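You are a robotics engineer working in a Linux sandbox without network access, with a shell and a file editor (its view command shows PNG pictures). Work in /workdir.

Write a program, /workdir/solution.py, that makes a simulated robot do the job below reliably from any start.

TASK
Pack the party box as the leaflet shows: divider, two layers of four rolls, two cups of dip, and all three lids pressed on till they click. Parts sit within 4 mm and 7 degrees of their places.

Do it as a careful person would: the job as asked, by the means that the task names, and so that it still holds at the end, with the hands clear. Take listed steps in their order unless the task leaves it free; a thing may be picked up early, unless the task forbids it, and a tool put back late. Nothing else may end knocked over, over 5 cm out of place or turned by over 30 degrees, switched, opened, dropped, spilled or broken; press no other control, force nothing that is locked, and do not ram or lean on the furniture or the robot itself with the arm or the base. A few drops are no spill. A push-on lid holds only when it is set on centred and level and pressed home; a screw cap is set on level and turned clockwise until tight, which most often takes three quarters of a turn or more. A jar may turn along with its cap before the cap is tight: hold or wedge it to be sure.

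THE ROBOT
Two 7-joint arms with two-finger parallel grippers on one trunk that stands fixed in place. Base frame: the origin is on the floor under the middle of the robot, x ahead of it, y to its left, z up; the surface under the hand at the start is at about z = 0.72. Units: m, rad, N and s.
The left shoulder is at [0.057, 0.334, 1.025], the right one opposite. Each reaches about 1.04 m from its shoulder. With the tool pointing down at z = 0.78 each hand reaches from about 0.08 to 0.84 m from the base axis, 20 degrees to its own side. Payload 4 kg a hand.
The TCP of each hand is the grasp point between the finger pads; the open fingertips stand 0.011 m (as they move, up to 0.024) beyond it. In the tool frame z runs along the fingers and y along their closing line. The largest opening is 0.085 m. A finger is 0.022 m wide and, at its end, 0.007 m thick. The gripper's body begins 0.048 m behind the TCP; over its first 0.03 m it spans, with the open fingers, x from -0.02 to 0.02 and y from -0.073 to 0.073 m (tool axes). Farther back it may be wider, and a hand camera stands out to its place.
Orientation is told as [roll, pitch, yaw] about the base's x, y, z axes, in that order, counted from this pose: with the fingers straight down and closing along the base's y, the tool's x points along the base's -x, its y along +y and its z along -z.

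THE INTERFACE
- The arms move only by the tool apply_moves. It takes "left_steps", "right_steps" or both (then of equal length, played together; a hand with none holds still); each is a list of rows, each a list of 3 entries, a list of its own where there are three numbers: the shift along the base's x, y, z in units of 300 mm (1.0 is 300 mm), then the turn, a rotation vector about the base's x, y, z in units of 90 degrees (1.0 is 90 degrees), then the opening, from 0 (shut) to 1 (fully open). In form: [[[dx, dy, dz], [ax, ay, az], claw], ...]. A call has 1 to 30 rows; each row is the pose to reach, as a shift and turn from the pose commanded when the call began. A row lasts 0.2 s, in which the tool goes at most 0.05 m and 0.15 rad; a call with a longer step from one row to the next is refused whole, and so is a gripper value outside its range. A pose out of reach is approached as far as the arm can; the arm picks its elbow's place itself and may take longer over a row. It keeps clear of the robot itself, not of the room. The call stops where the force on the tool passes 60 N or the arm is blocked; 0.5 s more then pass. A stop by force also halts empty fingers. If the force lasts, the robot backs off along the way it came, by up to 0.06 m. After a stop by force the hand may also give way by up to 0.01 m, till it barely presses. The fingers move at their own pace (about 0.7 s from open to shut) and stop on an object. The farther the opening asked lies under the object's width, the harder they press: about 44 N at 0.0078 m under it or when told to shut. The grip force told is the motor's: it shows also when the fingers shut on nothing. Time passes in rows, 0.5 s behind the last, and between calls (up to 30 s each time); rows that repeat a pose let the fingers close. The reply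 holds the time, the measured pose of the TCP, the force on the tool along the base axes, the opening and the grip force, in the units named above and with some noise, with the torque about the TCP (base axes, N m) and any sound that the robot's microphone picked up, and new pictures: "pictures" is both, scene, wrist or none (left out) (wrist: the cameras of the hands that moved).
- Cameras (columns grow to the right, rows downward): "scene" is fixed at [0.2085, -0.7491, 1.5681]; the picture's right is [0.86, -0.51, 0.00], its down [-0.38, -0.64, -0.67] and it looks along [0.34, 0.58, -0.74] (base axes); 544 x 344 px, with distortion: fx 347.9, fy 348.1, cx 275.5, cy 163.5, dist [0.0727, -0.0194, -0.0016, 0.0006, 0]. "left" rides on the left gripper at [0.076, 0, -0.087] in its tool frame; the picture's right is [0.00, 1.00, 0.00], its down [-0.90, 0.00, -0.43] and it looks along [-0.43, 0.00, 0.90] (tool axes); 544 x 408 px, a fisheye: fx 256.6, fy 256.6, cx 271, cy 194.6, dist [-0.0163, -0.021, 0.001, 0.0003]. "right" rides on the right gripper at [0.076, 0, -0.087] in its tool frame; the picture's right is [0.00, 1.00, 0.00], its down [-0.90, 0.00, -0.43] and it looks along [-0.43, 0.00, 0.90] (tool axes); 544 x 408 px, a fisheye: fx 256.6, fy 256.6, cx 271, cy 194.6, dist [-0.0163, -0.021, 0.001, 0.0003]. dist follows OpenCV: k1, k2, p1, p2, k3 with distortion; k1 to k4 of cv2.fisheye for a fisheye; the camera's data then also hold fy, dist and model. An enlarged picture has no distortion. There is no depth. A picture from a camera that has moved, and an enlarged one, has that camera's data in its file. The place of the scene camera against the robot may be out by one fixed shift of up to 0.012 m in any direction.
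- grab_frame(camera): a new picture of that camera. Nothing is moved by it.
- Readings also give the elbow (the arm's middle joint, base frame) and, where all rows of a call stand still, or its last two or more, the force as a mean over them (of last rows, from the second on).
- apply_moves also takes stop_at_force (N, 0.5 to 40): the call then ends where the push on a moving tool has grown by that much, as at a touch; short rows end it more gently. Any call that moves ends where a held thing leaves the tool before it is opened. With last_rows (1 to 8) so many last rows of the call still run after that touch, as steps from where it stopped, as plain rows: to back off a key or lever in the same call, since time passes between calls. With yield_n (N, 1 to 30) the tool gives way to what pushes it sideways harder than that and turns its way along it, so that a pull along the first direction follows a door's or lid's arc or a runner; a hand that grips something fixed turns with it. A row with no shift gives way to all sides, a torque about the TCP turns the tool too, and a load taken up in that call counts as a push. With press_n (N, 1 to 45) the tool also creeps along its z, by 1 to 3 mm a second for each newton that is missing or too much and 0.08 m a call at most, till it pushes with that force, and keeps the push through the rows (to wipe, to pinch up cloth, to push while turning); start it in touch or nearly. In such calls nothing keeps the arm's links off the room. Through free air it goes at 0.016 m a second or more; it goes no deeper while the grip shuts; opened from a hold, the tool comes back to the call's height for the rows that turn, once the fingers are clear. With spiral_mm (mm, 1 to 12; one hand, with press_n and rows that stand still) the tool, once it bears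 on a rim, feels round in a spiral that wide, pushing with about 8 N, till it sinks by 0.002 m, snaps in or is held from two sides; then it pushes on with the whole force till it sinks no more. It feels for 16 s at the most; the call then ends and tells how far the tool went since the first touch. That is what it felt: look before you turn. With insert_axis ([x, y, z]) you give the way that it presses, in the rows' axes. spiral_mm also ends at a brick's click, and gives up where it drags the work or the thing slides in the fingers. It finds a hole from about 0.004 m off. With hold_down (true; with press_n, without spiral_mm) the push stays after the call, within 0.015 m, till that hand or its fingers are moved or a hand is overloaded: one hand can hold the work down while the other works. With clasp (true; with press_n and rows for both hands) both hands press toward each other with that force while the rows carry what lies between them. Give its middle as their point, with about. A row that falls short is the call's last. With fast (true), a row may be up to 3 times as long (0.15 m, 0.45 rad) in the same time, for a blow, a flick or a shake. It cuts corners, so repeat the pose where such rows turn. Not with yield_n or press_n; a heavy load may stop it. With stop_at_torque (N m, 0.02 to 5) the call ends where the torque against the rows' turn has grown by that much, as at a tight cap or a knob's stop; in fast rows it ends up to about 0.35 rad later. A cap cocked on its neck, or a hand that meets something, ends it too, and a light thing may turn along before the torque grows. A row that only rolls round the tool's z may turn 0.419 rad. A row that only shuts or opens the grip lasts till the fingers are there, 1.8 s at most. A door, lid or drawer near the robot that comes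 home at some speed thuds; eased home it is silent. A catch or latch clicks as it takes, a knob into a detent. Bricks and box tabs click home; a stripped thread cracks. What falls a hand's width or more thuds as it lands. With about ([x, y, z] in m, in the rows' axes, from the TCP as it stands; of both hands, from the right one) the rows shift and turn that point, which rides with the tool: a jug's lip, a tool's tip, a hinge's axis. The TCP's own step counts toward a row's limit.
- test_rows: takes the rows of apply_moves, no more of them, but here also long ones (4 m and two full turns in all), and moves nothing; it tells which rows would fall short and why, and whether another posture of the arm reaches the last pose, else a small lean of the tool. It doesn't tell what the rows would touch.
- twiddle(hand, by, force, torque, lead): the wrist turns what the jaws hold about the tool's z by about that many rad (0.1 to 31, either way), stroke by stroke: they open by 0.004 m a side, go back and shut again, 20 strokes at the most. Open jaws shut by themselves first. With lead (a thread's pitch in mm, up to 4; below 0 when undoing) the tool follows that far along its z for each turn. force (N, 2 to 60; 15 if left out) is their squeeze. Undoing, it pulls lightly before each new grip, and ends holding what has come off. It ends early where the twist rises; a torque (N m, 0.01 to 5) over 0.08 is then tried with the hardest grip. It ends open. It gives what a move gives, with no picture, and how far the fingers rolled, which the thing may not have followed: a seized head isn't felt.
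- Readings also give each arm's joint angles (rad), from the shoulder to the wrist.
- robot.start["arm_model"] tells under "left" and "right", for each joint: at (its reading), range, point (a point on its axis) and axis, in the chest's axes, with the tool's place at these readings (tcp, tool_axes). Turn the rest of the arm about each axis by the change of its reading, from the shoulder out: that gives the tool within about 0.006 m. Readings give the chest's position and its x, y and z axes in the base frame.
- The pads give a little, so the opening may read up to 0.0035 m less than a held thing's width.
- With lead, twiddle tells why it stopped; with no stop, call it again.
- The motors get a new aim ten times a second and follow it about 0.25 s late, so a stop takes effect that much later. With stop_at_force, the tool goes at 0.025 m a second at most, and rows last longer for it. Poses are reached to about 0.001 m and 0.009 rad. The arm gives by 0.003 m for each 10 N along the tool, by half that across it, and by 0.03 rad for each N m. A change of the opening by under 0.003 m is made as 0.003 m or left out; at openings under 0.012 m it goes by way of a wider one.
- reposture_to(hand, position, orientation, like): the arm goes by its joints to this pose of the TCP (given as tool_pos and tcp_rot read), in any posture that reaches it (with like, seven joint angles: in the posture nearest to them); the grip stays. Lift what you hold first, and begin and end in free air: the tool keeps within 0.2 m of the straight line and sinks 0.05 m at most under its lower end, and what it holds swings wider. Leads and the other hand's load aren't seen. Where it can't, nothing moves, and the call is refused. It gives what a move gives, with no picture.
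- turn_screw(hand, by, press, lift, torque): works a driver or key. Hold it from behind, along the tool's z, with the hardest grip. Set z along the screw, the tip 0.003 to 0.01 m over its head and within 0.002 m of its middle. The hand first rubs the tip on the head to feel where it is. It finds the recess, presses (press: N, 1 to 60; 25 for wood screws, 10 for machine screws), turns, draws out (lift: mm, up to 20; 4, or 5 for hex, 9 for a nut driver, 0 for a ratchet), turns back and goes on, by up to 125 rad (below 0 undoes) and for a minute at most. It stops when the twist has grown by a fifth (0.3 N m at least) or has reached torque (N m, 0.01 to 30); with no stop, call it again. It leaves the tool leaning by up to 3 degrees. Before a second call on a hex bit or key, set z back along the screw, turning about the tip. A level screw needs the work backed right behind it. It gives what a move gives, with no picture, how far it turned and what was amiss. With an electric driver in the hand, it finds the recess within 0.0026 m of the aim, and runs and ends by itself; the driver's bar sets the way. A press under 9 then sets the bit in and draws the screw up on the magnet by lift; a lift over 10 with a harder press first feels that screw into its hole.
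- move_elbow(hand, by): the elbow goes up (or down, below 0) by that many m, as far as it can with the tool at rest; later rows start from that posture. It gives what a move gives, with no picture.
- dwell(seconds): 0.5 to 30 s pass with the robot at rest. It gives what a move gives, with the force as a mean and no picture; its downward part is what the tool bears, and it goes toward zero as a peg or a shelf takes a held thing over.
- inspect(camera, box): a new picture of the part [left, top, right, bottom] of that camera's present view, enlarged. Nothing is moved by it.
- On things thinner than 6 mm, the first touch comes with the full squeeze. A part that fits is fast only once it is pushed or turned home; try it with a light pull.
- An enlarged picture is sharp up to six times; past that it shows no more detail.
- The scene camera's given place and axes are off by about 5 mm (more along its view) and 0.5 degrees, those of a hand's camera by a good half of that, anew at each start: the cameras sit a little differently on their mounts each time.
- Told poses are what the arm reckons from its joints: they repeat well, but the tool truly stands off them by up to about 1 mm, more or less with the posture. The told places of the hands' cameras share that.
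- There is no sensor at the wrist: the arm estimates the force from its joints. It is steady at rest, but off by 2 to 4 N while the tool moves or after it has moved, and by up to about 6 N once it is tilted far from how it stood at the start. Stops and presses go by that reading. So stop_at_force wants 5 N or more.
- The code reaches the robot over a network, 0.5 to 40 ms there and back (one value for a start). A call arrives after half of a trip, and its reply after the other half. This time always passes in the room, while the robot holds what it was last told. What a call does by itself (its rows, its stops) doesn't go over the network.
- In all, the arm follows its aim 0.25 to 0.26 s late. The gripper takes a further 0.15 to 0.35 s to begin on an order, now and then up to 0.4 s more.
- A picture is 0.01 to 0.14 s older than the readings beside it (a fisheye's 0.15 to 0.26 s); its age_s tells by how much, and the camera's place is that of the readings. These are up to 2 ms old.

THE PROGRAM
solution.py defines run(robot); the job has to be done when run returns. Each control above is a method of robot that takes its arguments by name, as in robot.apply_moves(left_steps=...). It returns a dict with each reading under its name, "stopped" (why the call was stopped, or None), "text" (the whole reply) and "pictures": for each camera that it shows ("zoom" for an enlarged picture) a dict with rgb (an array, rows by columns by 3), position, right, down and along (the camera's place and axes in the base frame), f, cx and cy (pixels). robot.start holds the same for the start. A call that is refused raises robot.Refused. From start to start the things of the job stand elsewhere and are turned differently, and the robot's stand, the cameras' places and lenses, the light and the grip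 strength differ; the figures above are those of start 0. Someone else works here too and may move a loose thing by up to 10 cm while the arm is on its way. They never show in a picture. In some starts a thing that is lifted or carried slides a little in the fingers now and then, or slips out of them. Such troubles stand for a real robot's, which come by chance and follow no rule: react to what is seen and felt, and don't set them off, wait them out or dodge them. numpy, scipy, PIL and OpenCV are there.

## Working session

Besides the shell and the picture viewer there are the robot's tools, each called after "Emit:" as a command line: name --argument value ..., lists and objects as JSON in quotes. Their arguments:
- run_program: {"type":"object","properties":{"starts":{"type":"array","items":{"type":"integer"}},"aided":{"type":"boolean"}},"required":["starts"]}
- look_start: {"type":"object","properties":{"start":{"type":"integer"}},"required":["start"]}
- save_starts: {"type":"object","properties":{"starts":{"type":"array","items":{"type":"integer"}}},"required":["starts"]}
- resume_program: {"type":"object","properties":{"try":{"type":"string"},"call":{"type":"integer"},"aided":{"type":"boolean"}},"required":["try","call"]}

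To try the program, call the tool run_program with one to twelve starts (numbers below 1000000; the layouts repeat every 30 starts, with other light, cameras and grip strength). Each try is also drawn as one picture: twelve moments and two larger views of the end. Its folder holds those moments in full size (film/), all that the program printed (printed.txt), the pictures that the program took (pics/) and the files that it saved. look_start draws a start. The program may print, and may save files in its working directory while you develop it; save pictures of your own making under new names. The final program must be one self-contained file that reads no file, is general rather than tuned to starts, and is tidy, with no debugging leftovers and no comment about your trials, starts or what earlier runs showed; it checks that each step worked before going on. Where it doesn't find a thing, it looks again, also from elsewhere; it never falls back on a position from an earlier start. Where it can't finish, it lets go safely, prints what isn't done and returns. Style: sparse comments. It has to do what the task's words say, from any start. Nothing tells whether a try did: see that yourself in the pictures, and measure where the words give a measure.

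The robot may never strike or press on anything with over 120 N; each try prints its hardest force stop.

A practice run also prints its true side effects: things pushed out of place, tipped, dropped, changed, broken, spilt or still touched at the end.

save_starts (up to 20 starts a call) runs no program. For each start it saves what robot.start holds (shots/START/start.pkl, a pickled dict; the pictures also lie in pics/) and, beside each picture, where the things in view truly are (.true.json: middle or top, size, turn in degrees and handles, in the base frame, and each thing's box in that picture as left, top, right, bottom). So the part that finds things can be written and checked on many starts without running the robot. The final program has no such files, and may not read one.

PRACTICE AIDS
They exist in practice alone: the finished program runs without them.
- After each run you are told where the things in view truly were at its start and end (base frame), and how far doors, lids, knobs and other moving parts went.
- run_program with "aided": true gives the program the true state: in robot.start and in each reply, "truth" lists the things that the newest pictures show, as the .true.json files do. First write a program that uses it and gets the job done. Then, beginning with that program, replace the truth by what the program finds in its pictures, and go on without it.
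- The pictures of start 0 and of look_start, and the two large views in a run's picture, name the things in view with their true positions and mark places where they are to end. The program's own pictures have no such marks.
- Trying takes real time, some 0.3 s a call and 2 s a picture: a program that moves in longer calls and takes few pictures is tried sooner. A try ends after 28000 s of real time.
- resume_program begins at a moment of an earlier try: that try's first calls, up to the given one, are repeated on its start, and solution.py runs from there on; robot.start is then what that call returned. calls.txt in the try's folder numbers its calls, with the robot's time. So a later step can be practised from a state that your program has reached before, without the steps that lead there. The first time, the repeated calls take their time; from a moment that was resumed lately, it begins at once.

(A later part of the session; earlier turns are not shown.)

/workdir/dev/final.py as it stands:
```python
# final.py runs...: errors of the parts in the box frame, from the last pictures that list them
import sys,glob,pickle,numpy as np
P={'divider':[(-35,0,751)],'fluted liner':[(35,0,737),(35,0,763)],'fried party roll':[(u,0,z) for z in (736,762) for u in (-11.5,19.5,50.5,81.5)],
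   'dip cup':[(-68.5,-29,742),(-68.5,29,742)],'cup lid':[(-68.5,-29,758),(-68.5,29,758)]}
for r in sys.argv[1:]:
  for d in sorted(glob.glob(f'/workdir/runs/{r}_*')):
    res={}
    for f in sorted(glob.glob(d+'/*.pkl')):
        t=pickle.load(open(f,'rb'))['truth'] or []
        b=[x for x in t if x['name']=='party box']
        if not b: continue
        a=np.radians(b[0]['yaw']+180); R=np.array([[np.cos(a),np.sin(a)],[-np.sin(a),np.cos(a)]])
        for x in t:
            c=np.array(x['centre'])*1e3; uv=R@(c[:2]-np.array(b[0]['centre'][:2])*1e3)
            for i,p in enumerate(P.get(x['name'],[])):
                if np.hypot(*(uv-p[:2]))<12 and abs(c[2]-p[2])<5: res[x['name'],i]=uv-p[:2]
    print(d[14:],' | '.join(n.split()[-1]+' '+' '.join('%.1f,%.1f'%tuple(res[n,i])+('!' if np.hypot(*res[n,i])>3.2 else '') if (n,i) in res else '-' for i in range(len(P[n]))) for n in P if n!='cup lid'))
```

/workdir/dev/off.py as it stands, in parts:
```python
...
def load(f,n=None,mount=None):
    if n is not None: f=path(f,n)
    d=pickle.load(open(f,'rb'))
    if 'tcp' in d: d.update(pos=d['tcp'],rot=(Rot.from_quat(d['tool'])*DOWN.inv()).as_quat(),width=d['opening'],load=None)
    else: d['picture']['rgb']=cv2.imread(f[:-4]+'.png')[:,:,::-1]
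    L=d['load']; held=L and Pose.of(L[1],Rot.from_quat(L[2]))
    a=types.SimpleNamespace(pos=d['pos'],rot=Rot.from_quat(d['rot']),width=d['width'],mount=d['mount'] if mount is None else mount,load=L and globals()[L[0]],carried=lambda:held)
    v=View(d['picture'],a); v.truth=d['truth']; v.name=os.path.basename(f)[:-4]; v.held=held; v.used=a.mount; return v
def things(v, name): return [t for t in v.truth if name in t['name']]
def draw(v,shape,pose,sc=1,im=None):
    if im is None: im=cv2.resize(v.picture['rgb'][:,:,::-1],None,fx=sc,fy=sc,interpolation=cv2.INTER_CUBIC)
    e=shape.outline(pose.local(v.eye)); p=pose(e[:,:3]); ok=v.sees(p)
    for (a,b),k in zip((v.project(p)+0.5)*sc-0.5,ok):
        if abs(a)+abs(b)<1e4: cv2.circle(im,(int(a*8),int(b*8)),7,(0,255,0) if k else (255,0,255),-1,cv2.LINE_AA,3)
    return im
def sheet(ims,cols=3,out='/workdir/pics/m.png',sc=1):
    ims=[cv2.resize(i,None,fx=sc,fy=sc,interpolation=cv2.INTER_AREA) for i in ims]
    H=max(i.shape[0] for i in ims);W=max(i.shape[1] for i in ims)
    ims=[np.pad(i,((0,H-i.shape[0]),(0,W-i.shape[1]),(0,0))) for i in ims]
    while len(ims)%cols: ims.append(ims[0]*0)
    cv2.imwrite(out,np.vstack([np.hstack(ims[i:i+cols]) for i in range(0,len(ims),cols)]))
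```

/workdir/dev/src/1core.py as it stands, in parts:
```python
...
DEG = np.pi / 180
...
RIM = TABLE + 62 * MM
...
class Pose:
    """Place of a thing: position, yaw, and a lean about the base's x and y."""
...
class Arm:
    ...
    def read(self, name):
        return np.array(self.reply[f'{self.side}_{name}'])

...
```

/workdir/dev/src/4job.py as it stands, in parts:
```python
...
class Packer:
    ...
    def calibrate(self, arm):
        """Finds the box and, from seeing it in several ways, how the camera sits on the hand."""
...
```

Emit:
run_program --starts '[71,75,76,77,78,79,80,81,82,83,84,85]' --aided true

```text
start 71: the program ran to its end; ended at 760 s after 584 calls; force stops 0; side effects: none; picture: runs/056_start71/film.png
truly, at the start (base frame, m): party box middle [0.421, -0.185, 0.751], turned -85.0 degrees; divider middle [0.357, -0.579, 0.751], turned -91.0 degrees; fluted liner middle [0.523, -0.389, 0.737], turned -91.0 degrees; fried party roll middle [0.52, 0.225, 0.734], turned 3.0 degrees; fried party roll middle [0.523, 0.17, 0.734], turned 3.0 degrees; fried party roll middle [0.526, 0.115, 0.734], turned 3.0 degrees; fried party roll middle [0.529, 0.06, 0.734], turned 3.0 degrees; fluted liner middle [0.521, -0.539, 0.737], turned -91.0 degrees; fried party roll middle [0.413, 0.219, 0.734], turned 3.0 degrees; fried party roll middle [0.416, 0.164, 0.734], turned 3.0 degrees; fried party roll middle [0.419, 0.11, 0.734], turned 3.0 degrees; fried party roll middle [0.422, 0.055, 0.734], turned 3.0 degrees; dip cup middle [0.322, 0.208, 0.742], turned -87.0 degrees; dip cup middle [0.325, 0.135, 0.742], turned -87.0 degrees; cup lid middle [0.329, 0.063, 0.728], turned -87.0 degrees; cup lid middle [0.333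, -0.01, 0.728], turned -87.0 degrees
truly, at the end (base frame, m): party box middle [0.423, -0.185, 0.751], turned -85.0 degrees; divider middle [0.427, -0.22, 0.751], turned -85.0 degrees; fluted liner middle [0.42, -0.15, 0.737], turned -85.0 degrees; fried party roll middle [0.425, -0.196, 0.762], turned 5.0 degrees; fried party roll middle [0.422, -0.168, 0.762], turned 5.0 degrees; fluted liner middle [0.419, -0.151, 0.763], turned -85.0 degrees; fried party roll middle [0.419, -0.135, 0.762], turned 5.0 degrees; fried party roll middle [0.416, -0.104, 0.762], turned 6.0 degrees; dip cup middle [0.459, -0.25, 0.742], turned -126.0 degrees; dip cup middle [0.4, -0.256, 0.742], turned -51.0 degrees; cup lid middle [0.4, -0.256, 0.758], turned -36.0 degrees; cup lid middle [0.459, -0.25, 0.758], turned -36.0 degrees; party box lid middle [0.423, -0.185, 0.789], turned -85.0 degrees
The box is packed and all three lids clicked.

start 75: the program ran to its end; ended at 683 s after 553 calls; force stops 0; side effects: none; picture: runs/056_start75/film.png
truly, at the start (base frame, m): party box middle [0.466, -0.249, 0.751], turned -89.0 degrees; divider middle [0.405, -0.637, 0.751], turned -90.0 degrees; fluted liner middle [0.568, -0.445, 0.737], turned -90.0 degrees; fried party roll middle [0.57, 0.176, 0.734], turned 1.0 degrees; fried party roll middle [0.571, 0.121, 0.734], turned 1.0 degrees; fried party roll middle [0.572, 0.066, 0.734], turned 1.0 degrees; fried party roll middle [0.573, 0.011, 0.734], turned 1.0 degrees; fluted liner middle [0.568, -0.595, 0.737], turned -90.0 degrees; fried party roll middle [0.463, 0.174, 0.734], turned 1.0 degrees; fried party roll middle [0.464, 0.119, 0.734], turned 1.0 degrees; fried party roll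 middle [0.465, 0.064, 0.734], turned 1.0 degrees; fried party roll middle [0.466, 0.009, 0.734], turned 1.0 degrees; dip cup middle [0.371, 0.166, 0.742], turned -89.0 degrees; dip cup middle [0.372, 0.093, 0.742], turned -89.0 degrees; cup lid middle [0.374, 0.02, 0.728], turned -89.0 degrees; cup lid middle [0.375, -0.053, 0.728], turned -89.0 degrees
truly, at the end (base frame, m): party box middle [0.468, -0.249, 0.751], turned -89.0 degrees; divider middle [0.469, -0.284, 0.751], turned -89.0 degrees; fluted liner middle [0.468, -0.214, 0.737], turned -89.0 degrees; fried party roll middle [0.47, -0.261, 0.762], turned 1.0 degrees; fried party roll middle [0.467, -0.198, 0.762], turned -1.0 degrees; fried party roll middle [0.469, -0.26, 0.736], turned 1.0 degrees; fried party roll middle [0.467, -0.199, 0.736], turned 1.0 degrees; fluted liner middle [0.468, -0.214, 0.763], turned -89.0 degrees; fried party roll middle [0.467, -0.168, 0.762], turned 1.0 degrees; fried party roll middle [0.468, -0.23, 0.762], turned -1.0 degrees; fried party roll middle [0.467, -0.165, 0.736], turned 1.0 degrees; fried party roll middle [0.468, -0.23, 0.736], turned -1.0 degrees; dip cup middle [0.5, -0.316, 0.742], turned -133.0 degrees; dip cup middle [0.439, -0.317, 0.742], turned -56.0 degrees; cup lid middle [0.439, -0.317, 0.758], turned -56.0 degrees; cup lid middle [0.5, -0.316, 0.758], turned -43.0 degrees
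The box is packed and all three lids clicked.

start 76: the program ran to its end; ended at 716 s after 569 calls; force stops 0; side effects: none; picture: runs/056_start76/film.png
truly, at the start (base frame, m): party box middle [0.476, -0.184, 0.751], turned -94.0 degrees; divider middle [0.405, -0.587, 0.751], turned -90.0 degrees; fluted liner middle [0.568, -0.395, 0.737], turned -90.0 degrees; fried party roll middle [0.567, 0.225, 0.734], turned 0.0 degrees; fried party roll middle [0.567, 0.17, 0.734], turned 0.0 degrees; fried party roll middle [0.567, 0.115, 0.734], turned 0.0 degrees; fried party roll middle [0.567, 0.06, 0.734], turned 0.0 degrees; fluted liner middle [0.568, -0.545, 0.737], turned -90.0 degrees; fried party roll middle [0.46, 0.225, 0.734], turned 0.0 degrees; fried party roll middle [0.46, 0.17, 0.734], turned 0.0 degrees; fried party roll middle [0.46, 0.115, 0.734], turned 0.0 degrees; fried party roll middle [0.46, 0.06, 0.734], turned 0.0 degrees; dip cup middle [0.368, 0.219, 0.742], turned -90.0 degrees; dip cup middle [0.368, 0.146, 0.742], turned -90.0 degrees; cup lid middle [0.368, 0.073, 0.728], turned -90.0 degrees; cup lid middle [0.368, 0.0, 0.728], turned -90.0 degrees
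truly, at the end (base frame, m): party box middle [0.478, -0.184, 0.751], turned -94.0 degrees; divider middle [0.476, -0.219, 0.751], turned -94.0 degrees; fluted liner middle [0.481, -0.149, 0.763], turned -94.0 degrees; fried party roll middle [0.478, -0.196, 0.762], turned -5.0 degrees; fried party roll middle [0.485, -0.104, 0.762], turned -4.0 degrees; fried party roll middle [0.481, -0.135, 0.762], turned -4.0 degrees; fried party roll middle [0.479, -0.165, 0.762], turned -5.0 degrees; dip cup middle [0.445, -0.25, 0.742], turned -139.0 degrees; dip cup middle [0.503, -0.254, 0.742], turned -60.0 degrees; cup lid middle [0.445, -0.25, 0.758], turned -128.0 degrees; cup lid middle [0.503, -0.254, 0.758], turned -55.0 degrees; party box lid middle [0.478, -0.184, 0.789], turned -94.0 degrees
The box is packed and all three lids clicked.

start 77: the program ran to its end; ended at 751 s after 599 calls; force stops 0; side effects: none; picture: runs/056_start77/film.png
truly, at the start (base frame, m): party box middle [0.47, -0.144, 0.751], turned -87.0 degrees; divider middle [0.407, -0.536, 0.751], turned -90.0 degrees; fluted liner middle [0.569, -0.344, 0.737], turned -90.0 degrees; fried party roll middle [0.567, 0.275, 0.734], turned 0.0 degrees; fried party roll middle [0.567, 0.22, 0.734], turned 0.0 degrees; fried party roll middle [0.567, 0.165, 0.734], turned 0.0 degrees; fried party roll middle [0.567, 0.11, 0.734], turned 0.0 degrees; fluted liner middle [0.57, -0.494, 0.737], turned -90.0 degrees; fried party roll middle [0.46, 0.275, 0.734], turned 0.0 degrees; fried party roll middle [0.46, 0.22, 0.734], turned 0.0 degrees; fried party roll middle [0.46, 0.165, 0.734], turned 0.0 degrees; fried party roll middle [0.46, 0.11, 0.734], turned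 0.0 degrees; dip cup middle [0.368, 0.269, 0.742], turned -90.0 degrees; dip cup middle [0.368, 0.196, 0.742], turned -90.0 degrees; cup lid middle [0.368, 0.123, 0.728], turned -90.0 degrees; cup lid middle [0.368, 0.05, 0.728], turned -90.0 degrees
truly, at the end (base frame, m): party box middle [0.568, -0.136, 0.751], turned -86.0 degrees; divider middle [0.571, -0.171, 0.751], turned -87.0 degrees; fluted liner middle [0.565, -0.102, 0.763], turned -87.0 degrees; fried party roll middle [0.564, -0.055, 0.762], turned 4.0 degrees; fried party roll middle [0.564, -0.085, 0.762], turned 3.0 degrees; fried party roll middle [0.565, -0.117, 0.762], turned 1.0 degrees; fluted liner middle [0.567, -0.103, 0.737], turned -86.0 degrees; fried party roll middle [0.569, -0.146, 0.762], turned 3.0 degrees; dip cup middle [0.544, -0.204, 0.742], turned -88.0 degrees; dip cup middle [0.603, -0.202, 0.742], turned -128.0 degrees; cup lid middle [0.603, -0.202, 0.758], turned -131.0 degrees; cup lid middle [0.544, -0.204, 0.758], turned -28.0 degrees; party box lid middle [0.568, -0.136, 0.789], turned -86.0 degrees
The box is packed and all three lids clicked.

start 78: the program ran to its end; ended at 750 s after 609 calls; force stops 0; side effects: none; picture: runs/056_start78/film.png
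truly, at the start (base frame, m): party box middle [0.485, -0.18, 0.751], turned -90.0 degrees; divider middle [0.395, -0.575, 0.751], turned -93.0 degrees; fluted liner middle [0.568, -0.392, 0.737], turned -93.0 degrees; fried party roll middle [0.567, 0.225, 0.734], turned 0.0 degrees; fried party roll middle [0.567, 0.17, 0.734], turned 0.0 degrees; fried party roll middle [0.567, 0.115, 0.734], turned 0.0 degrees; fried party roll middle [0.567, 0.06, 0.734], turned 0.0 degrees; fluted liner middle [0.56, -0.542, 0.737], turned -93.0 degrees; fried party roll middle [0.46, 0.225, 0.734], turned 0.0 degrees; fried party roll middle [0.46, 0.17, 0.734], turned 0.0 degrees; fried party roll middle [0.46, 0.115, 0.734], turned 0.0 degrees; fried party roll middle [0.46, 0.06, 0.734], turned 0.0 degrees; dip cup middle [0.368, 0.219, 0.742], turned -90.0 degrees; dip cup middle [0.368, 0.146, 0.742], turned -90.0 degrees; cup lid middle [0.368, 0.073, 0.728], turned -90.0 degrees; cup lid middle [0.368, 0.0, 0.728], turned -90.0 degrees
truly, at the end (base frame, m): party box middle [0.487, -0.179, 0.751], turned -90.0 degrees; divider middle [0.488, -0.214, 0.751], turned -90.0 degrees; fluted liner middle [0.486, -0.144, 0.763], turned -89.0 degrees; fried party roll middle [0.488, -0.191, 0.762], turned 0.0 degrees; fried party roll middle [0.486, -0.099, 0.762], turned 0.0 degrees; fluted liner middle [0.487, -0.144, 0.737], turned -90.0 degrees; fried party roll middle [0.487, -0.128, 0.762], turned 1.0 degrees; fried party roll middle [0.489, -0.159, 0.762], turned 0.0 degrees; dip cup middle [0.457, -0.247, 0.742], turned -92.0 degrees; dip cup middle [0.518, -0.247, 0.742], turned -55.0 degrees; cup lid middle [0.457, -0.247, 0.758], turned -45.0 degrees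; cup lid middle [0.518, -0.247, 0.758], turned -44.0 degrees; party box lid middle [0.487, -0.179, 0.789], turned -90.0 degrees
The box is packed and all three lids clicked.

start 79: the program ran to its end; ended at 706 s after 561 calls; force stops 0; side effects: none; picture: runs/056_start79/film.png
truly, at the start (base frame, m): party box middle [0.385, -0.18, 0.751], turned -90.0 degrees; divider middle [0.305, -0.587, 0.751], turned -90.0 degrees; fluted liner middle [0.468, -0.395, 0.737], turned -90.0 degrees; fried party roll middle [0.474, 0.226, 0.734], turned -1.0 degrees; fried party roll middle [0.473, 0.171, 0.734], turned -1.0 degrees; fried party roll middle [0.472, 0.116, 0.734], turned -1.0 degrees; fried party roll middle [0.471, 0.061, 0.734], turned -1.0 degrees; fluted liner middle [0.468, -0.545, 0.737], turned -90.0 degrees; fried party roll middle [0.367, 0.228, 0.734], turned -1.0 degrees; fried party roll middle [0.366, 0.173, 0.734], turned -1.0 degrees; fried party roll middle [0.365, 0.118, 0.734], turned -1.0 degrees; fried party roll middle [0.364, 0.063, 0.734], turned -1.0 degrees; dip cup middle [0.275, 0.224, 0.742], turned -91.0 degrees; dip cup middle [0.274, 0.151, 0.742], turned -91.0 degrees; cup lid middle [0.273, 0.078, 0.728], turned -91.0 degrees; cup lid middle [0.271, 0.005, 0.728], turned -91.0 degrees
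truly, at the end (base frame, m): party box middle [0.386, -0.18, 0.751], turned -90.0 degrees; divider middle [0.387, -0.215, 0.751], turned -89.0 degrees; fluted liner middle [0.387, -0.144, 0.737], turned -90.0 degrees; fried party roll middle [0.386, -0.192, 0.762], turned 0.0 degrees; fried party roll middle [0.386, -0.129, 0.762], turned 0.0 degrees; fried party roll middle [0.386, -0.192, 0.736], turned 0.0 degrees; fried party roll middle [0.387, -0.13, 0.736], turned 0.0 degrees; fluted liner middle [0.386, -0.144, 0.763], turned -90.0 degrees; fried party roll middle [0.386, -0.099, 0.762], turned 0.0 degrees; fried party roll middle [0.387, -0.162, 0.762], turned 0.0 degrees; fried party roll middle [0.386, -0.099, 0.736], turned 0.0 degrees; fried party roll middle [0.386, -0.161, 0.736], turned 0.0 degrees; dip cup middle [0.417, -0.247, 0.742], turned -141.0 degrees; dip cup middle [0.358, -0.248, 0.742], turned -56.0 degrees; cup lid middle [0.358, -0.248, 0.758], turned -91.0 degrees; cup lid middle [0.417, -0.247, 0.758], turned -32.0 degrees
The box is packed and all three lids clicked.

start 80: the program ran to its end; ended at 689 s after 535 calls; force stops 0; side effects: none; picture: runs/056_start80/film.png
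truly, at the start (base frame, m): party box middle [0.535, -0.23, 0.751], turned -90.0 degrees; divider middle [0.444, -0.623, 0.751], turned -94.0 degrees; fluted liner middle [0.619, -0.442, 0.737], turned -94.0 degrees; fried party roll middle [0.617, 0.175, 0.734], turned 0.0 degrees; fried party roll middle [0.617, 0.12, 0.734], turned 0.0 degrees; fried party roll middle [0.617, 0.065, 0.734], turned 0.0 degrees; fried party roll middle [0.617, 0.01, 0.734], turned 0.0 degrees; fluted liner middle [0.61, -0.591, 0.737], turned -94.0 degrees; fried party roll middle [0.51, 0.175, 0.734], turned 0.0 degrees; fried party roll middle [0.51, 0.12, 0.734], turned 0.0 degrees; fried party roll middle [0.51, 0.065, 0.734], turned 0.0 degrees; fried party roll middle [0.51, 0.01, 0.734], turned 0.0 degrees; dip cup middle [0.418, 0.169, 0.742], turned -90.0 degrees; dip cup middle [0.418, 0.096, 0.742], turned -90.0 degrees; cup lid middle [0.418, 0.023, 0.728], turned -90.0 degrees; cup lid middle [0.418, -0.05, 0.728], turned -90.0 degrees
truly, at the end (base frame, m): party box middle [0.539, -0.23, 0.751], turned -90.0 degrees; divider middle [0.54, -0.264, 0.751], turned -90.0 degrees; fluted liner middle [0.539, -0.197, 0.737], turned -90.0 degrees; fried party roll middle [0.539, -0.241, 0.762], turned 0.0 degrees; fried party roll middle [0.539, -0.149, 0.762], turned 0.0 degrees; fluted liner middle [0.539, -0.195, 0.763], turned -89.0 degrees; fried party roll middle [0.539, -0.179, 0.762], turned 0.0 degrees; fried party roll middle [0.537, -0.211, 0.762], turned 1.0 degrees; dip cup middle [0.511, -0.298, 0.742], turned -90.0 degrees; dip cup middle [0.569, -0.297, 0.742], turned -54.0 degrees; cup lid middle [0.569, -0.297, 0.758], turned -57.0 degrees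; cup lid middle [0.511, -0.298, 0.758], turned -32.0 degrees; party box lid middle [0.539, -0.23, 0.789], turned -90.0 degrees
The box is packed and all three lids clicked.

start 81: the program ran to its end; ended at 821 s after 651 calls; force stops 0; side effects: none; picture: runs/056_start81/film.png
truly, at the start (base frame, m): party box middle [0.457, -0.192, 0.751], turned -90.0 degrees; divider middle [0.405, -0.587, 0.751], turned -90.0 degrees; fluted liner middle [0.568, -0.395, 0.737], turned -90.0 degrees; fried party roll middle [0.56, 0.231, 0.734], turned 0.0 degrees; fried party roll middle [0.56, 0.176, 0.734], turned 0.0 degrees; fried party roll middle [0.56, 0.121, 0.734], turned 0.0 degrees; fried party roll middle [0.559, 0.066, 0.734], turned 0.0 degrees; fluted liner middle [0.568, -0.545, 0.737], turned -90.0 degrees; fried party roll middle [0.453, 0.232, 0.734], turned 0.0 degrees; fried party roll middle [0.453, 0.177, 0.734], turned 0.0 degrees; fried party roll middle [0.453, 0.122, 0.734], turned 0.0 degrees; fried party roll middle [0.452, 0.067, 0.734], turned 0.0 degrees; dip cup middle [0.361, 0.227, 0.742], turned -90.0 degrees; dip cup middle [0.361, 0.154, 0.742], turned -90.0 degrees; cup lid middle [0.36, 0.081, 0.728], turned -90.0 degrees; cup lid middle [0.36, 0.008, 0.728], turned -90.0 degrees
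truly, at the end (base frame, m): party box middle [0.46, -0.192, 0.751], turned -90.0 degrees; divider middle [0.46, -0.227, 0.751], turned -90.0 degrees; fluted liner middle [0.462, -0.157, 0.737], turned -90.0 degrees; fried party roll middle [0.459, -0.202, 0.762], turned 0.0 degrees; fried party roll middle [0.46, -0.111, 0.762], turned -1.0 degrees; fluted liner middle [0.459, -0.157, 0.763], turned -90.0 degrees; fried party roll middle [0.459, -0.142, 0.762], turned 0.0 degrees; fried party roll middle [0.458, -0.173, 0.762], turned 0.0 degrees; dip cup middle [0.432, -0.26, 0.742], turned -91.0 degrees; dip cup middle [0.491, -0.259, 0.742], turned -136.0 degrees; cup lid middle [0.432, -0.26, 0.758], turned -46.0 degrees; cup lid middle [0.491, -0.259, 0.758], turned -33.0 degrees; party box lid middle [0.46, -0.192, 0.789], turned -90.0 degrees
The box is packed and all three lids clicked.

start 82: the program ran to its end; ended at 741 s after 582 calls; force stops 0; side effects: none; picture: runs/056_start82/film.png
truly, at the start (base frame, m): party box middle [0.559, -0.242, 0.751], turned -97.0 degrees; divider middle [0.505, -0.637, 0.751], turned -90.0 degrees; fluted liner middle [0.668, -0.445, 0.737], turned -90.0 degrees; fried party roll middle [0.657, 0.175, 0.734], turned 1.0 degrees; fried party roll middle [0.658, 0.12, 0.734], turned 1.0 degrees; fried party roll middle [0.66, 0.065, 0.734], turned 1.0 degrees; fried party roll middle [0.661, 0.01, 0.734], turned 1.0 degrees; fluted liner middle [0.668, -0.595, 0.737], turned -90.0 degrees; fried party roll middle [0.55, 0.172, 0.734], turned 1.0 degrees; fried party roll middle [0.551, 0.117, 0.734], turned 1.0 degrees; fried party roll middle [0.553, 0.062, 0.734], turned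 1.0 degrees; fried party roll middle [0.554, 0.007, 0.734], turned 1.0 degrees; dip cup middle [0.458, 0.164, 0.742], turned -89.0 degrees; dip cup middle [0.46, 0.091, 0.742], turned -89.0 degrees; cup lid middle [0.462, 0.018, 0.728], turned -89.0 degrees; cup lid middle [0.463, -0.055, 0.728], turned -89.0 degrees
truly, at the end (base frame, m): party box middle [0.562, -0.242, 0.751], turned -97.0 degrees; divider middle [0.559, -0.277, 0.751], turned -97.0 degrees; fried party roll middle [0.562, -0.252, 0.762], turned -6.0 degrees; fried party roll middle [0.572, -0.164, 0.762], turned -7.0 degrees; fried party roll middle [0.571, -0.192, 0.762], turned -7.0 degrees; fluted liner middle [0.566, -0.208, 0.763], turned -96.0 degrees; fried party roll middle [0.566, -0.223, 0.762], turned -8.0 degrees; dip cup middle [0.524, -0.306, 0.742], turned -95.0 degrees; dip cup middle [0.585, -0.313, 0.742], turned -62.0 degrees; cup lid middle [0.585, -0.313, 0.758], turned -50.0 degrees; cup lid middle [0.524, -0.306, 0.758], turned -34.0 degrees; party box lid middle [0.562, -0.242, 0.789], turned -97.0 degrees
The box is packed and all three lids clicked.

start 83: the program ran to its end; ended at 741 s after 574 calls; force stops 0; side effects: none; picture: runs/056_start83/film.png
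truly, at the start (base frame, m): party box middle [0.517, -0.243, 0.751], turned -88.0 degrees; divider middle [0.455, -0.637, 0.751], turned -90.0 degrees; fluted liner middle [0.618, -0.445, 0.737], turned -90.0 degrees; fried party roll middle [0.617, 0.175, 0.734], turned 0.0 degrees; fried party roll middle [0.617, 0.12, 0.734], turned 0.0 degrees; fried party roll middle [0.617, 0.065, 0.734], turned 0.0 degrees; fried party roll middle [0.617, 0.01, 0.734], turned 0.0 degrees; fluted liner middle [0.618, -0.595, 0.737], turned -90.0 degrees; fried party roll middle [0.51, 0.175, 0.734], turned 0.0 degrees; fried party roll middle [0.51, 0.12, 0.734], turned 0.0 degrees; fried party roll middle [0.51, 0.065, 0.734], turned 0.0 degrees; fried party roll middle [0.51, 0.01, 0.734], turned 0.0 degrees; dip cup middle [0.418, 0.169, 0.742], turned -90.0 degrees; dip cup middle [0.418, 0.096, 0.742], turned -90.0 degrees; cup lid middle [0.418, 0.023, 0.728], turned -90.0 degrees; cup lid middle [0.418, -0.05, 0.728], turned -90.0 degrees
truly, at the end (base frame, m): party box middle [0.521, -0.243, 0.751], turned -88.0 degrees; divider middle [0.522, -0.278, 0.751], turned -88.0 degrees; fluted liner middle [0.52, -0.208, 0.763], turned -88.0 degrees; fried party roll middle [0.518, -0.163, 0.762], turned 2.0 degrees; fried party roll middle [0.52, -0.194, 0.762], turned 2.0 degrees; fluted liner middle [0.52, -0.208, 0.737], turned -88.0 degrees; fried party roll middle [0.521, -0.224, 0.762], turned 1.0 degrees; fried party roll middle [0.521, -0.255, 0.762], turned 1.0 degrees; dip cup middle [0.495, -0.313, 0.742], turned -88.0 degrees; dip cup middle [0.554, -0.31, 0.742], turned -54.0 degrees; cup lid middle [0.554, -0.31, 0.758], turned -43.0 degrees;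 cup lid middle [0.495, -0.313, 0.758], turned -77.0 degrees; party box lid middle [0.521, -0.243, 0.789], turned -88.0 degrees
The box is packed and all three lids clicked.

start 84: the program ran to its end; ended at 513 s after 427 calls; force stops 0; side effects: none; picture: runs/056_start84/film.png
truly, at the start (base frame, m): party box middle [0.43, -0.15, 0.751], turned -90.0 degrees; divider middle [0.355, -0.537, 0.751], turned -90.0 degrees; fluted liner middle [0.518, -0.345, 0.737], turned -90.0 degrees; fried party roll middle [0.517, 0.275, 0.734], turned 0.0 degrees; fried party roll middle [0.517, 0.22, 0.734], turned 0.0 degrees; fried party roll middle [0.517, 0.165, 0.734], turned 0.0 degrees; fried party roll middle [0.517, 0.11, 0.734], turned 0.0 degrees; fluted liner middle [0.518, -0.495, 0.737], turned -90.0 degrees; fried party roll middle [0.41, 0.275, 0.734], turned 0.0 degrees; fried party roll middle [0.41, 0.22, 0.734], turned 0.0 degrees; fried party roll middle [0.41, 0.165, 0.734], turned 0.0 degrees; fried party roll middle [0.41, 0.11, 0.734], turned 0.0 degrees; dip cup middle [0.318, 0.269, 0.742], turned -90.0 degrees; dip cup middle [0.318, 0.196, 0.742], turned -90.0 degrees; cup lid middle [0.318, 0.123, 0.728], turned -90.0 degrees; cup lid middle [0.318, 0.05, 0.728], turned -90.0 degrees
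truly, at the end (base frame, m): party box middle [0.431, -0.15, 0.751], turned -90.0 degrees; divider middle [0.431, -0.185, 0.751], turned -90.0 degrees; fluted liner middle [0.431, -0.115, 0.737], turned -90.0 degrees; fried party roll middle [0.517, 0.275, 0.734], turned 0.0 degrees; fried party roll middle [0.431, -0.101, 0.762], turned 2.0 degrees; fluted liner middle [0.434, -0.117, 0.763], turned -90.0 degrees; fried party roll middle [0.41, 0.275, 0.734], turned 0.0 degrees; fried party roll middle [0.435, -0.133, 0.762], turned 0.0 degrees; dip cup middle [0.318, 0.269, 0.742], turned -90.0 degrees; dip cup middle [0.318, 0.196, 0.742], turned -90.0 degrees; cup lid middle [0.318, 0.123, 0.728], turned -90.0 degrees; cup lid middle [0.318, 0.05, 0.728], turned -90.0 degrees; party box lid middle [0.355, -0.387, 0.737], turned -90.0 degrees
Stopped: the roll could not be put in its place. Not done: roll 3 of layer 2, roll 4 of layer 2, cup 1, cup 2, cup lid 1, cup lid 2, box lid

start 85: the program ran to its end; ended at 771 s after 603 calls; force stops 0; side effects: none; picture: runs/056_start85/film.png
truly, at the start (base frame, m): party box middle [0.518, -0.088, 0.751], turned -81.0 degrees; divider middle [0.455, -0.487, 0.751], turned -90.0 degrees; fluted liner middle [0.618, -0.295, 0.737], turned -90.0 degrees; fried party roll middle [0.617, 0.325, 0.734], turned 0.0 degrees; fried party roll middle [0.617, 0.27, 0.734], turned 0.0 degrees; fried party roll middle [0.617, 0.215, 0.734], turned 0.0 degrees; fried party roll middle [0.617, 0.16, 0.734], turned 0.0 degrees; fluted liner middle [0.618, -0.445, 0.737], turned -90.0 degrees; fried party roll middle [0.51, 0.325, 0.734], turned 0.0 degrees; fried party roll middle [0.51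, 0.27, 0.734], turned 0.0 degrees; fried party roll middle [0.51, 0.215, 0.734], turned 0.0 degrees; fried party roll middle [0.51, 0.16, 0.734], turned 0.0 degrees; dip cup middle [0.418, 0.319, 0.742], turned -90.0 degrees; dip cup middle [0.418, 0.246, 0.742], turned -90.0 degrees; cup lid middle [0.418, 0.173, 0.728], turned -90.0 degrees; cup lid middle [0.418, 0.1, 0.728], turned -90.0 degrees
truly, at the end (base frame, m): party box middle [0.52, -0.088, 0.751], turned -81.0 degrees; divider middle [0.526, -0.123, 0.751], turned -81.0 degrees; fluted liner middle [0.516, -0.053, 0.763], turned -80.0 degrees; fried party roll middle [0.524, -0.099, 0.762], turned 10.0 degrees; fried party roll middle [0.513, -0.039, 0.762], turned 9.0 degrees; fluted liner middle [0.515, -0.053, 0.737], turned -81.0 degrees; fried party roll middle [0.508, -0.009, 0.762], turned 9.0 degrees; fried party roll middle [0.517, -0.07, 0.762], turned 9.0 degrees; dip cup middle [0.502, -0.159, 0.742], turned -86.0 degrees; dip cup middle [0.562, -0.15, 0.742], turned -47.0 degrees; cup lid middle [0.502, -0.159, 0.758], turned -36.0 degrees; cup lid middle [0.562, -0.15, 0.758], turned -22.0 degrees; party box lid middle [0.52, -0.088, 0.789], turned -81.0 degrees
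The box is packed and all three lids clicked.
```

```bash
cd /workdir; python dev/final.py 056 | cut -c1-200; sed -n '/== liner 2/,$p' runs/056_start84/log.txt | cut -c1-150
```

```text
056_start71 divider -0.2,-0.9 | liner 0.1,-0.1 -0.8,1.0 | roll 1.5,-0.1 -1.4,0.4 -0.4,-1.4 -1.3,-1.0 0.4,-1.0 -2.5,-0.5 -0.3,-0.4 -0.2,-0.1 | cup 0.6,-1.2 -0.2,0.1
056_start75 divider -0.0,-0.4 | liner -0.0,-0.6 -0.0,-0.6 | roll 0.5,-0.8 -0.5,-0.3 -0.5,0.1 2.5,-0.5 -0.5,-1.8 -0.5,-0.3 0.5,0.1 -0.5,-0.4 | cup 1.0,-1.8 1.0,1.2
056_start76 divider -0.1,-0.4 | liner 0.1,-0.6 0.1,-0.6 | roll 0.4,1.2 -0.5,1.3 -0.4,0.5 -0.3,-0.3 -0.5,-0.8 -0.5,0.3 -1.4,0.4 -1.2,-1.4 | cup 0.4,-0.8 0.4,-0.7
056_start77 divider -0.1,-0.6 | liner -2.0,-1.3 -0.9,0.6 | roll 0.5,-0.2 -3.6,-2.1! -0.3,0.5 0.7,0.3 1.5,-0.3 -0.3,1.7 0.7,0.4 -0.4,-1.7 | cup 0.2,-1.3 2.3,-0.3
056_start78 divider 0.0,-1.0 | liner 0.0,0.0 0.0,1.0 | roll -1.5,-2.0 0.5,-1.0 0.5,-1.0 1.5,0.0 -0.5,-1.0 0.5,-2.0 0.5,0.0 -1.5,1.0 | cup 0.5,-2.0 0.5,1.0
056_start79 divider 0.0,-1.0 | liner 1.0,-1.0 1.0,0.0 | roll -0.5,-0.0 -0.5,0.0 -0.5,-1.0 -0.5,0.0 -0.5,-0.0 -1.5,-1.0 0.5,0.0 -0.5,0.0 | cup 1.5,-2.0 0.5,-1.0
056_start80 divider 1.0,-1.0 | liner -2.0,0.0 0.0,0.0 | roll -1.5,-0.0 -1.5,0.0 -0.5,0.0 -0.5,0.0 0.5,-0.0 -0.5,2.0 0.5,0.0 -0.5,0.0 | cup 1.5,-1.0 0.5,-1.0
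056_start81 divider 0.0,-0.0 | liner 0.0,-2.0 0.0,1.0 | roll 0.5,1.0 -0.5,-3.0 -1.5,0.0 1.5,-1.0 1.5,1.0 -0.5,2.0 -0.5,1.0 -0.5,0.0 | cup 1.5,-2.0 0.5,-1.0
056_start82 divider -0.1,-1.3 | liner 0.3,-0.7 -0.8,0.2 | roll 1.5,-0.2 1.0,-2.5 -0.3,1.1 -0.9,-0.2 1.6,-1.2 -0.2,-1.7 0.2,-2.8 -2.9,-0.4 | cup 0.8,-2.5 0.3,0.9
056_start83 divider -0.0,0.2 | liner 0.0,-0.2 0.0,-0.2 | roll -0.5,1.4 -0.5,-0.7 -0.4,1.3 -1.5,-0.8 -0.5,0.4 -0.5,-0.7 -1.5,-0.7 -1.4,0.2 | cup 0.4,-1.6 -0.5,-0.6
056_start84 divider 0.0,-0.0 | liner 0.0,0.0 -2.0,-3.0! | roll -1.5,-1.0 0.5,0.0 -0.5,-1.0 -0.5,1.0 - -2.5,-4.0! -1.5,0.0 - | cup - -
056_start85 divider -0.5,-0.5 | liner 0.4,-0.5 0.2,-1.5 | roll 0.3,-0.3 -0.4,-1.0 -1.2,-1.7 0.4,-0.8 0.0,-2.2 -1.3,0.1 -1.0,-0.8 -1.6,-0.5 | cup 0.7,-2.8 1.2,-0.1
045 == liner 2 291.7
047   top 0.0
047 near liner [517.8 -494.7 750.0 a179.8 s1.00] [-0.   0.  -0.6] pitch 0
047 grip 0.0031 27.3
049 lowered -0.3 [-0.1  0.1  4.1] False
050 CHECK liner [34.8  0.4 -6.4] [-0.2 -0.  -0.1] 0.87 true (35 0 -45 a0 t0) (35 0 -19 a0 t0)
050 == roll 1 of layer 2 319.2
052   top 1.1
052 near roll [409.2 220.3 734.0 a180.0 s1.00] [ 0.3 -0.   0. ] pitch 0
052 grip 0.0199 0.9
053   lay [19.8 -1.7  5.5]
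054 CHECK roll [ 19.1  -0.6 -20. ] -0.0 1.0 true (19 -1 -20 a0 t0) (20 0 -46 a2 t0)
054 == roll 2 of layer 2 351.4
054   elbow left 68 [-118. -179.   64.]
055 search roll 0.19 [525.9 222.4 734.0 a0.5 s0.80] [[535.1 222.5 734.0 a0.6 s1.00], [535.1 277.0 734.0 a-0.2 s1.00], [424.0 277.5 734.0 a0.1 s0.81]]
056   top 2.1
056 near roll [537.3 225.0 734.0 a180.5 s0.81] [2.3 2.5 0. ] pitch 0
056 SLIP roll [0.5352 0.2223 0.7836] False
058   top 3.0
058 near roll [537.8 225.0 737.0 a180.6 s0.81] [3.  2.7 3. ] pitch 0
058 SLIP roll [0.5347 0.2232 0.7837] False
060   top 2.9
060 near roll [537.1 225.0 734.0 a180.5 s0.81] [2.3 2.7 0. ] pitch 0
060 SLIP roll [0.5341 0.2225 0.7833] False
062   top 2.9
062 near roll [536.9 224.5 734.0 a180.5 s0.81] [2.2 1.9 0. ] pitch 0
062 SLIP roll [0.5343 0.2227 0.7834] False
064   top 2.7
064 near roll [537.2 224.8 734.0 a180.5 s0.81] [2.5 2.8 0. ] pitch 0
064 grip 0.0199 0.5
065   box [-1.37  3.04] -0.38 0.18
066 search box 0.19 [434.3 -152.5 782.0 a91.8 s0.40] [[449.5 -151.1 783.2 a90.9 s0.65]]
066 box [449.5 -151.1 783.2 a90.9 s0.00] 18.715788871166023
067   box [ 0.96 -2.62] -1.47 0.64
068 search box 0.19 [449.7 -151.2 782.0 a90.6 s0.63] [[449.7 -150.9 783.2 a90.5 s0.69]]
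069   box [ 0.35 -2.39] -1.18 0.62
069 held roll [ 3.8 -5.5 -0. ] [ 0.  -0.   0.8] 0.81
069   lay [50.6  0.4  5.6]
070 search box 0.19 [447.4 -150.3 782.0 a88.6 s0.70] [[448.2 -150.9 783.2 a88.7 s0.69]]
070 box [448.2 -150.9 783.2 a88.7 s0.00] 3.9470919603008054
070 CHECK roll [ 51.7   5.5 -20. ] 2.8 1.0 true (51 5 -20 a2 t0) (50 -1 -46 a0 t0)
071   box [-1.53 -1.47] 0.82 0.23
072 search box 0.19 [447.7 -150.6 782.0 a88.7 s0.67] [[449.8 -151.7 784.2 a90.5 s0.66]]
072 CHECK roll [ 53.1   6.1 -20. ] 0.9 1.0 true (51 5 -20 a2 t0) (50 -1 -46 a0 t0)
073   box [ 0.63 -2.35] -0.96 0.6
073   nudge [-2.5 -6.1] touch -1.9 False [1.  0.2 2.3]
074 search box 0.19 [447.6 -150.0 782.0 a88.6 s0.71] [[448.3 -150.6 783.2 a88.6 s0.68]]
074 box [448.3 -150.6 783.2 a88.6 s0.00] 3.963007803941954
074 CHECK roll [ 49.4   0.2 -20. ] 2.7 1.0 true (49 0 -20 a2 t0) (50 -1 -46 a0 t0)
074 == roll 3 of layer 2 452.7
076 sighted roll 2 [[417.4 265.2 734.0 a-0.6 s1.00], [524.7 263.4 734.0 a-0.6 s0.94]]
077 search roll 0.19 [417.4 265.2 734.0 a-0.6 s0.00] [[427.9 277.2 734.0 a0.4 s1.00]]
077   elbow left 10 [ 2. 17.  4.]
078   top 1.2
078 near roll [430.1 279.7 734.0 a180.4 s0.81] [2.3 2.6 0. ] pitch 0
078 SLIP roll [0.428  0.277  0.7829] False
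080   top 2.7
080 near roll [430.0 279.8 734.0 a180.5 s0.81] [2.2 2.6 0. ] pitch 0
080 SLIP roll [0.4271 0.2778 0.7841] False
082   top 3.0
082 near roll [430.9 279.9 737.0 a180.5 s0.81] [3.2 2.7 3. ] pitch 0
082 SLIP roll [0.4275 0.277  0.7842] False
084   top 2.9
084 near roll [430.0 279.8 734.0 a180.4 s0.81] [2.1 2.4 0. ] pitch 0
084 SLIP roll [0.4276 0.278  0.7837] False
086   top 2.9
086 near roll [429.8 279.6 734.0 a180.6 s0.81] [2.2 2.3 0. ] pitch 0
086 SLIP roll [0.4268 0.2778 0.7839] False
088   top 2.8
088 near roll [430.0 279.5 734.0 a180.5 s0.80] [2.5 2.7 0. ] pitch 0
088 SLIP roll [0.4272 0.2773 0.7835] False
090   top 2.6
090 near roll [430.0 279.7 734.0 a180.5 s0.81] [2.5 2.8 0. ] pitch 0
090 SLIP roll [0.4264 0.2778 0.7834] False
```

```bash
cd /workdir; head -12 runs/056_start84/log.txt | cut -c1-170; grep -h "mount" runs/05[456]*/log.txt | awk '{print}' | cut -c1-140 | sed 's/^[0-9]* mount //' | grep -v "1.   1.   1.   1.   1.   1.\|1. 1. 1. 1. 1. 1." | awk '{m=1; for(i=NF-5;i<=NF;i++){x=$i; gsub(/[\[\]]/,"",x); if(x!="" && x+0<m) m=x+0}; if (m<0.95) print}'; cat > /tmp/a.py <<'E'
exec(open('/workdir/dev/off.py').read())
for f in sorted(glob.glob('/workdir/runs/056_start84/0[01]*calibrate.pkl')):
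    v=load(f); print(v.name,[ (t['centre'],t['yaw']) for t in things(v,'party box') if 'lid' not in t['name']])
E
python /tmp/a.py
```

```text
000 == finding the box 0.0
001 sighted box 1 [[430.6 -150.4 781.0 a89.8 s1.00]]
007 mount right [-1.4  1.2  0.6] [ 0.08 -0.06 -0.02] [429.7 -149.6 782.0 a89.8 s1.00] [1. 1. 1. 1. 1. 1.]
007 ribs [[90, 90, 90, 90, 90, 90], [-9, -3, -7, -4, -3, -1]]
007   elbow left 103 [ -96. -179.   98.]
008   elbow left 92 [-11.  -2.  10.]
009   elbow left 82 [0. 1. 0.]
010   elbow left 81 [0. 0. 0.]
011   elbow left 81 [0. 0. 0.]
012   elbow left 82 [0. 0. 0.]
013 mount left [-13.5 -22.7 -10.7] [-2.86  3.07  0.94] [432.3 -162.9 782.0 a90.5 s0.94] [0.75 1.   0.99 1.   1.   1.  ]
013 ribs [[45, 28, 24, 38, 19, 37], [-5, -5, 0, -6, 3, -5]]
right [-0.3  0.8 -0.1] [-0.1  -0.39 -0.09] [517.0 -81.4 782.0 a94.5 s0.83] [1. 1. 1. 1. 1. 0.]
right [ 0.1  1.8 -1.2] [-0.07 -0.21 -0.02] [470.2 -143.6 782.0 a92.9 s0.84] [1.   1.   1.   1.   1.   0.06]
002r_calibrate [([0.43, -0.15, 0.751], -90.0)]
003r_calibrate [([0.43, -0.15, 0.751], -90.0)]
004r_calibrate [([0.43, -0.15, 0.751], -90.0)]
005r_calibrate [([0.43, -0.15, 0.751], -90.0)]
006r_calibrate [([0.43, -0.15, 0.751], -90.0)]
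007r_calibrate [([0.43, -0.15, 0.751], -90.0)]
008l_calibrate [([0.43, -0.15, 0.751], -90.0)]
009l_calibrate [([0.43, -0.15, 0.751], -90.0)]
010l_calibrate [([0.43, -0.15, 0.751], -90.0)]
011l_calibrate [([0.43, -0.15, 0.751], -90.0)]
012l_calibrate [([0.43, -0.15, 0.751], -90.0)]
013l_calibrate [([0.43, -0.15, 0.751], -90.0)]
```

```bash
cd /workdir; head -50 runs/056_start84/calls.txt | cut -c1-150 | sed -n '1,4p;18,48p'; cat > /tmp/a.py <<'E'
exec(open('/workdir/dev/off.py').read())
ims=[]
box=Pose([0.4297,-0.1496,RIM],89.8*DEG)
for f in sorted(glob.glob('/workdir/runs/056_start84/0[01]*l_calibrate.pkl')):
    v=load(f); print(v.name,v.hand, v.picture.get('age_s'), v.used); ims.append(draw(v,Box,box))
sheet(ims,3)
E
python /tmp/a.py
```

```text
1 1.8 s reposture_to
2 10.2 s reposture_to
3 11.9 s apply_moves
4 11.9 s grab_frame
18 36.4 s apply_moves
19 38.7 s move_elbow
20 42.6 s apply_moves
21 42.6 s grab_frame
22 43.5 s move_elbow
23 44.2 s apply_moves
24 44.2 s grab_frame
25 45.0 s move_elbow
26 45.7 s apply_moves
27 45.7 s grab_frame
28 46.6 s move_elbow
29 47.3 s apply_moves
30 47.3 s grab_frame
31 48.1 s move_elbow
32 48.8 s apply_moves
33 48.8 s grab_frame
34 49.6 s move_elbow
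35 50.3 s apply_moves
36 50.3 s grab_frame
37 51.7 s move_elbow
38 52.4 s apply_moves
39 53.2 s move_elbow
40 56.5 s apply_moves
41 60.1 s apply_moves
42 60.1 s grab_frame
43 64.8 s apply_moves
44 64.8 s grab_frame
45 68.1 s move_elbow
46 73.4 s apply_moves
47 73.4 s grab_frame
48 74.9 s apply_moves
008l_calibrate [401.90 31.10 1034.50 a116.73 l0.3,-2.5 s0.00] 0.25 [0. 0. 0. 0. 0. 0.]
009l_calibrate [402.70 30.70 1033.30 a116.73 l0.3,-2.5 s0.00] 0.248 [0. 0. 0. 0. 0. 0.]
010l_calibrate [403.60 29.40 1033.70 a117.20 l-0.1,-2.9 s0.00] 0.246 [0. 0. 0. 0. 0. 0.]
011l_calibrate [404.00 28.30 1031.70 a118.23 l-0.1,-2.9 s0.00] 0.244 [0. 0. 0. 0. 0. 0.]
012l_calibrate [404.90 27.90 1031.50 a118.74 l-0.3,-2.4 s0.00] 0.242 [0. 0. 0. 0. 0. 0.]
013l_calibrate [404.80 27.50 1031.30 a119.27 l-0.6,-2.8 s0.00] 0.25 [0. 0. 0. 0. 0. 0.]
```

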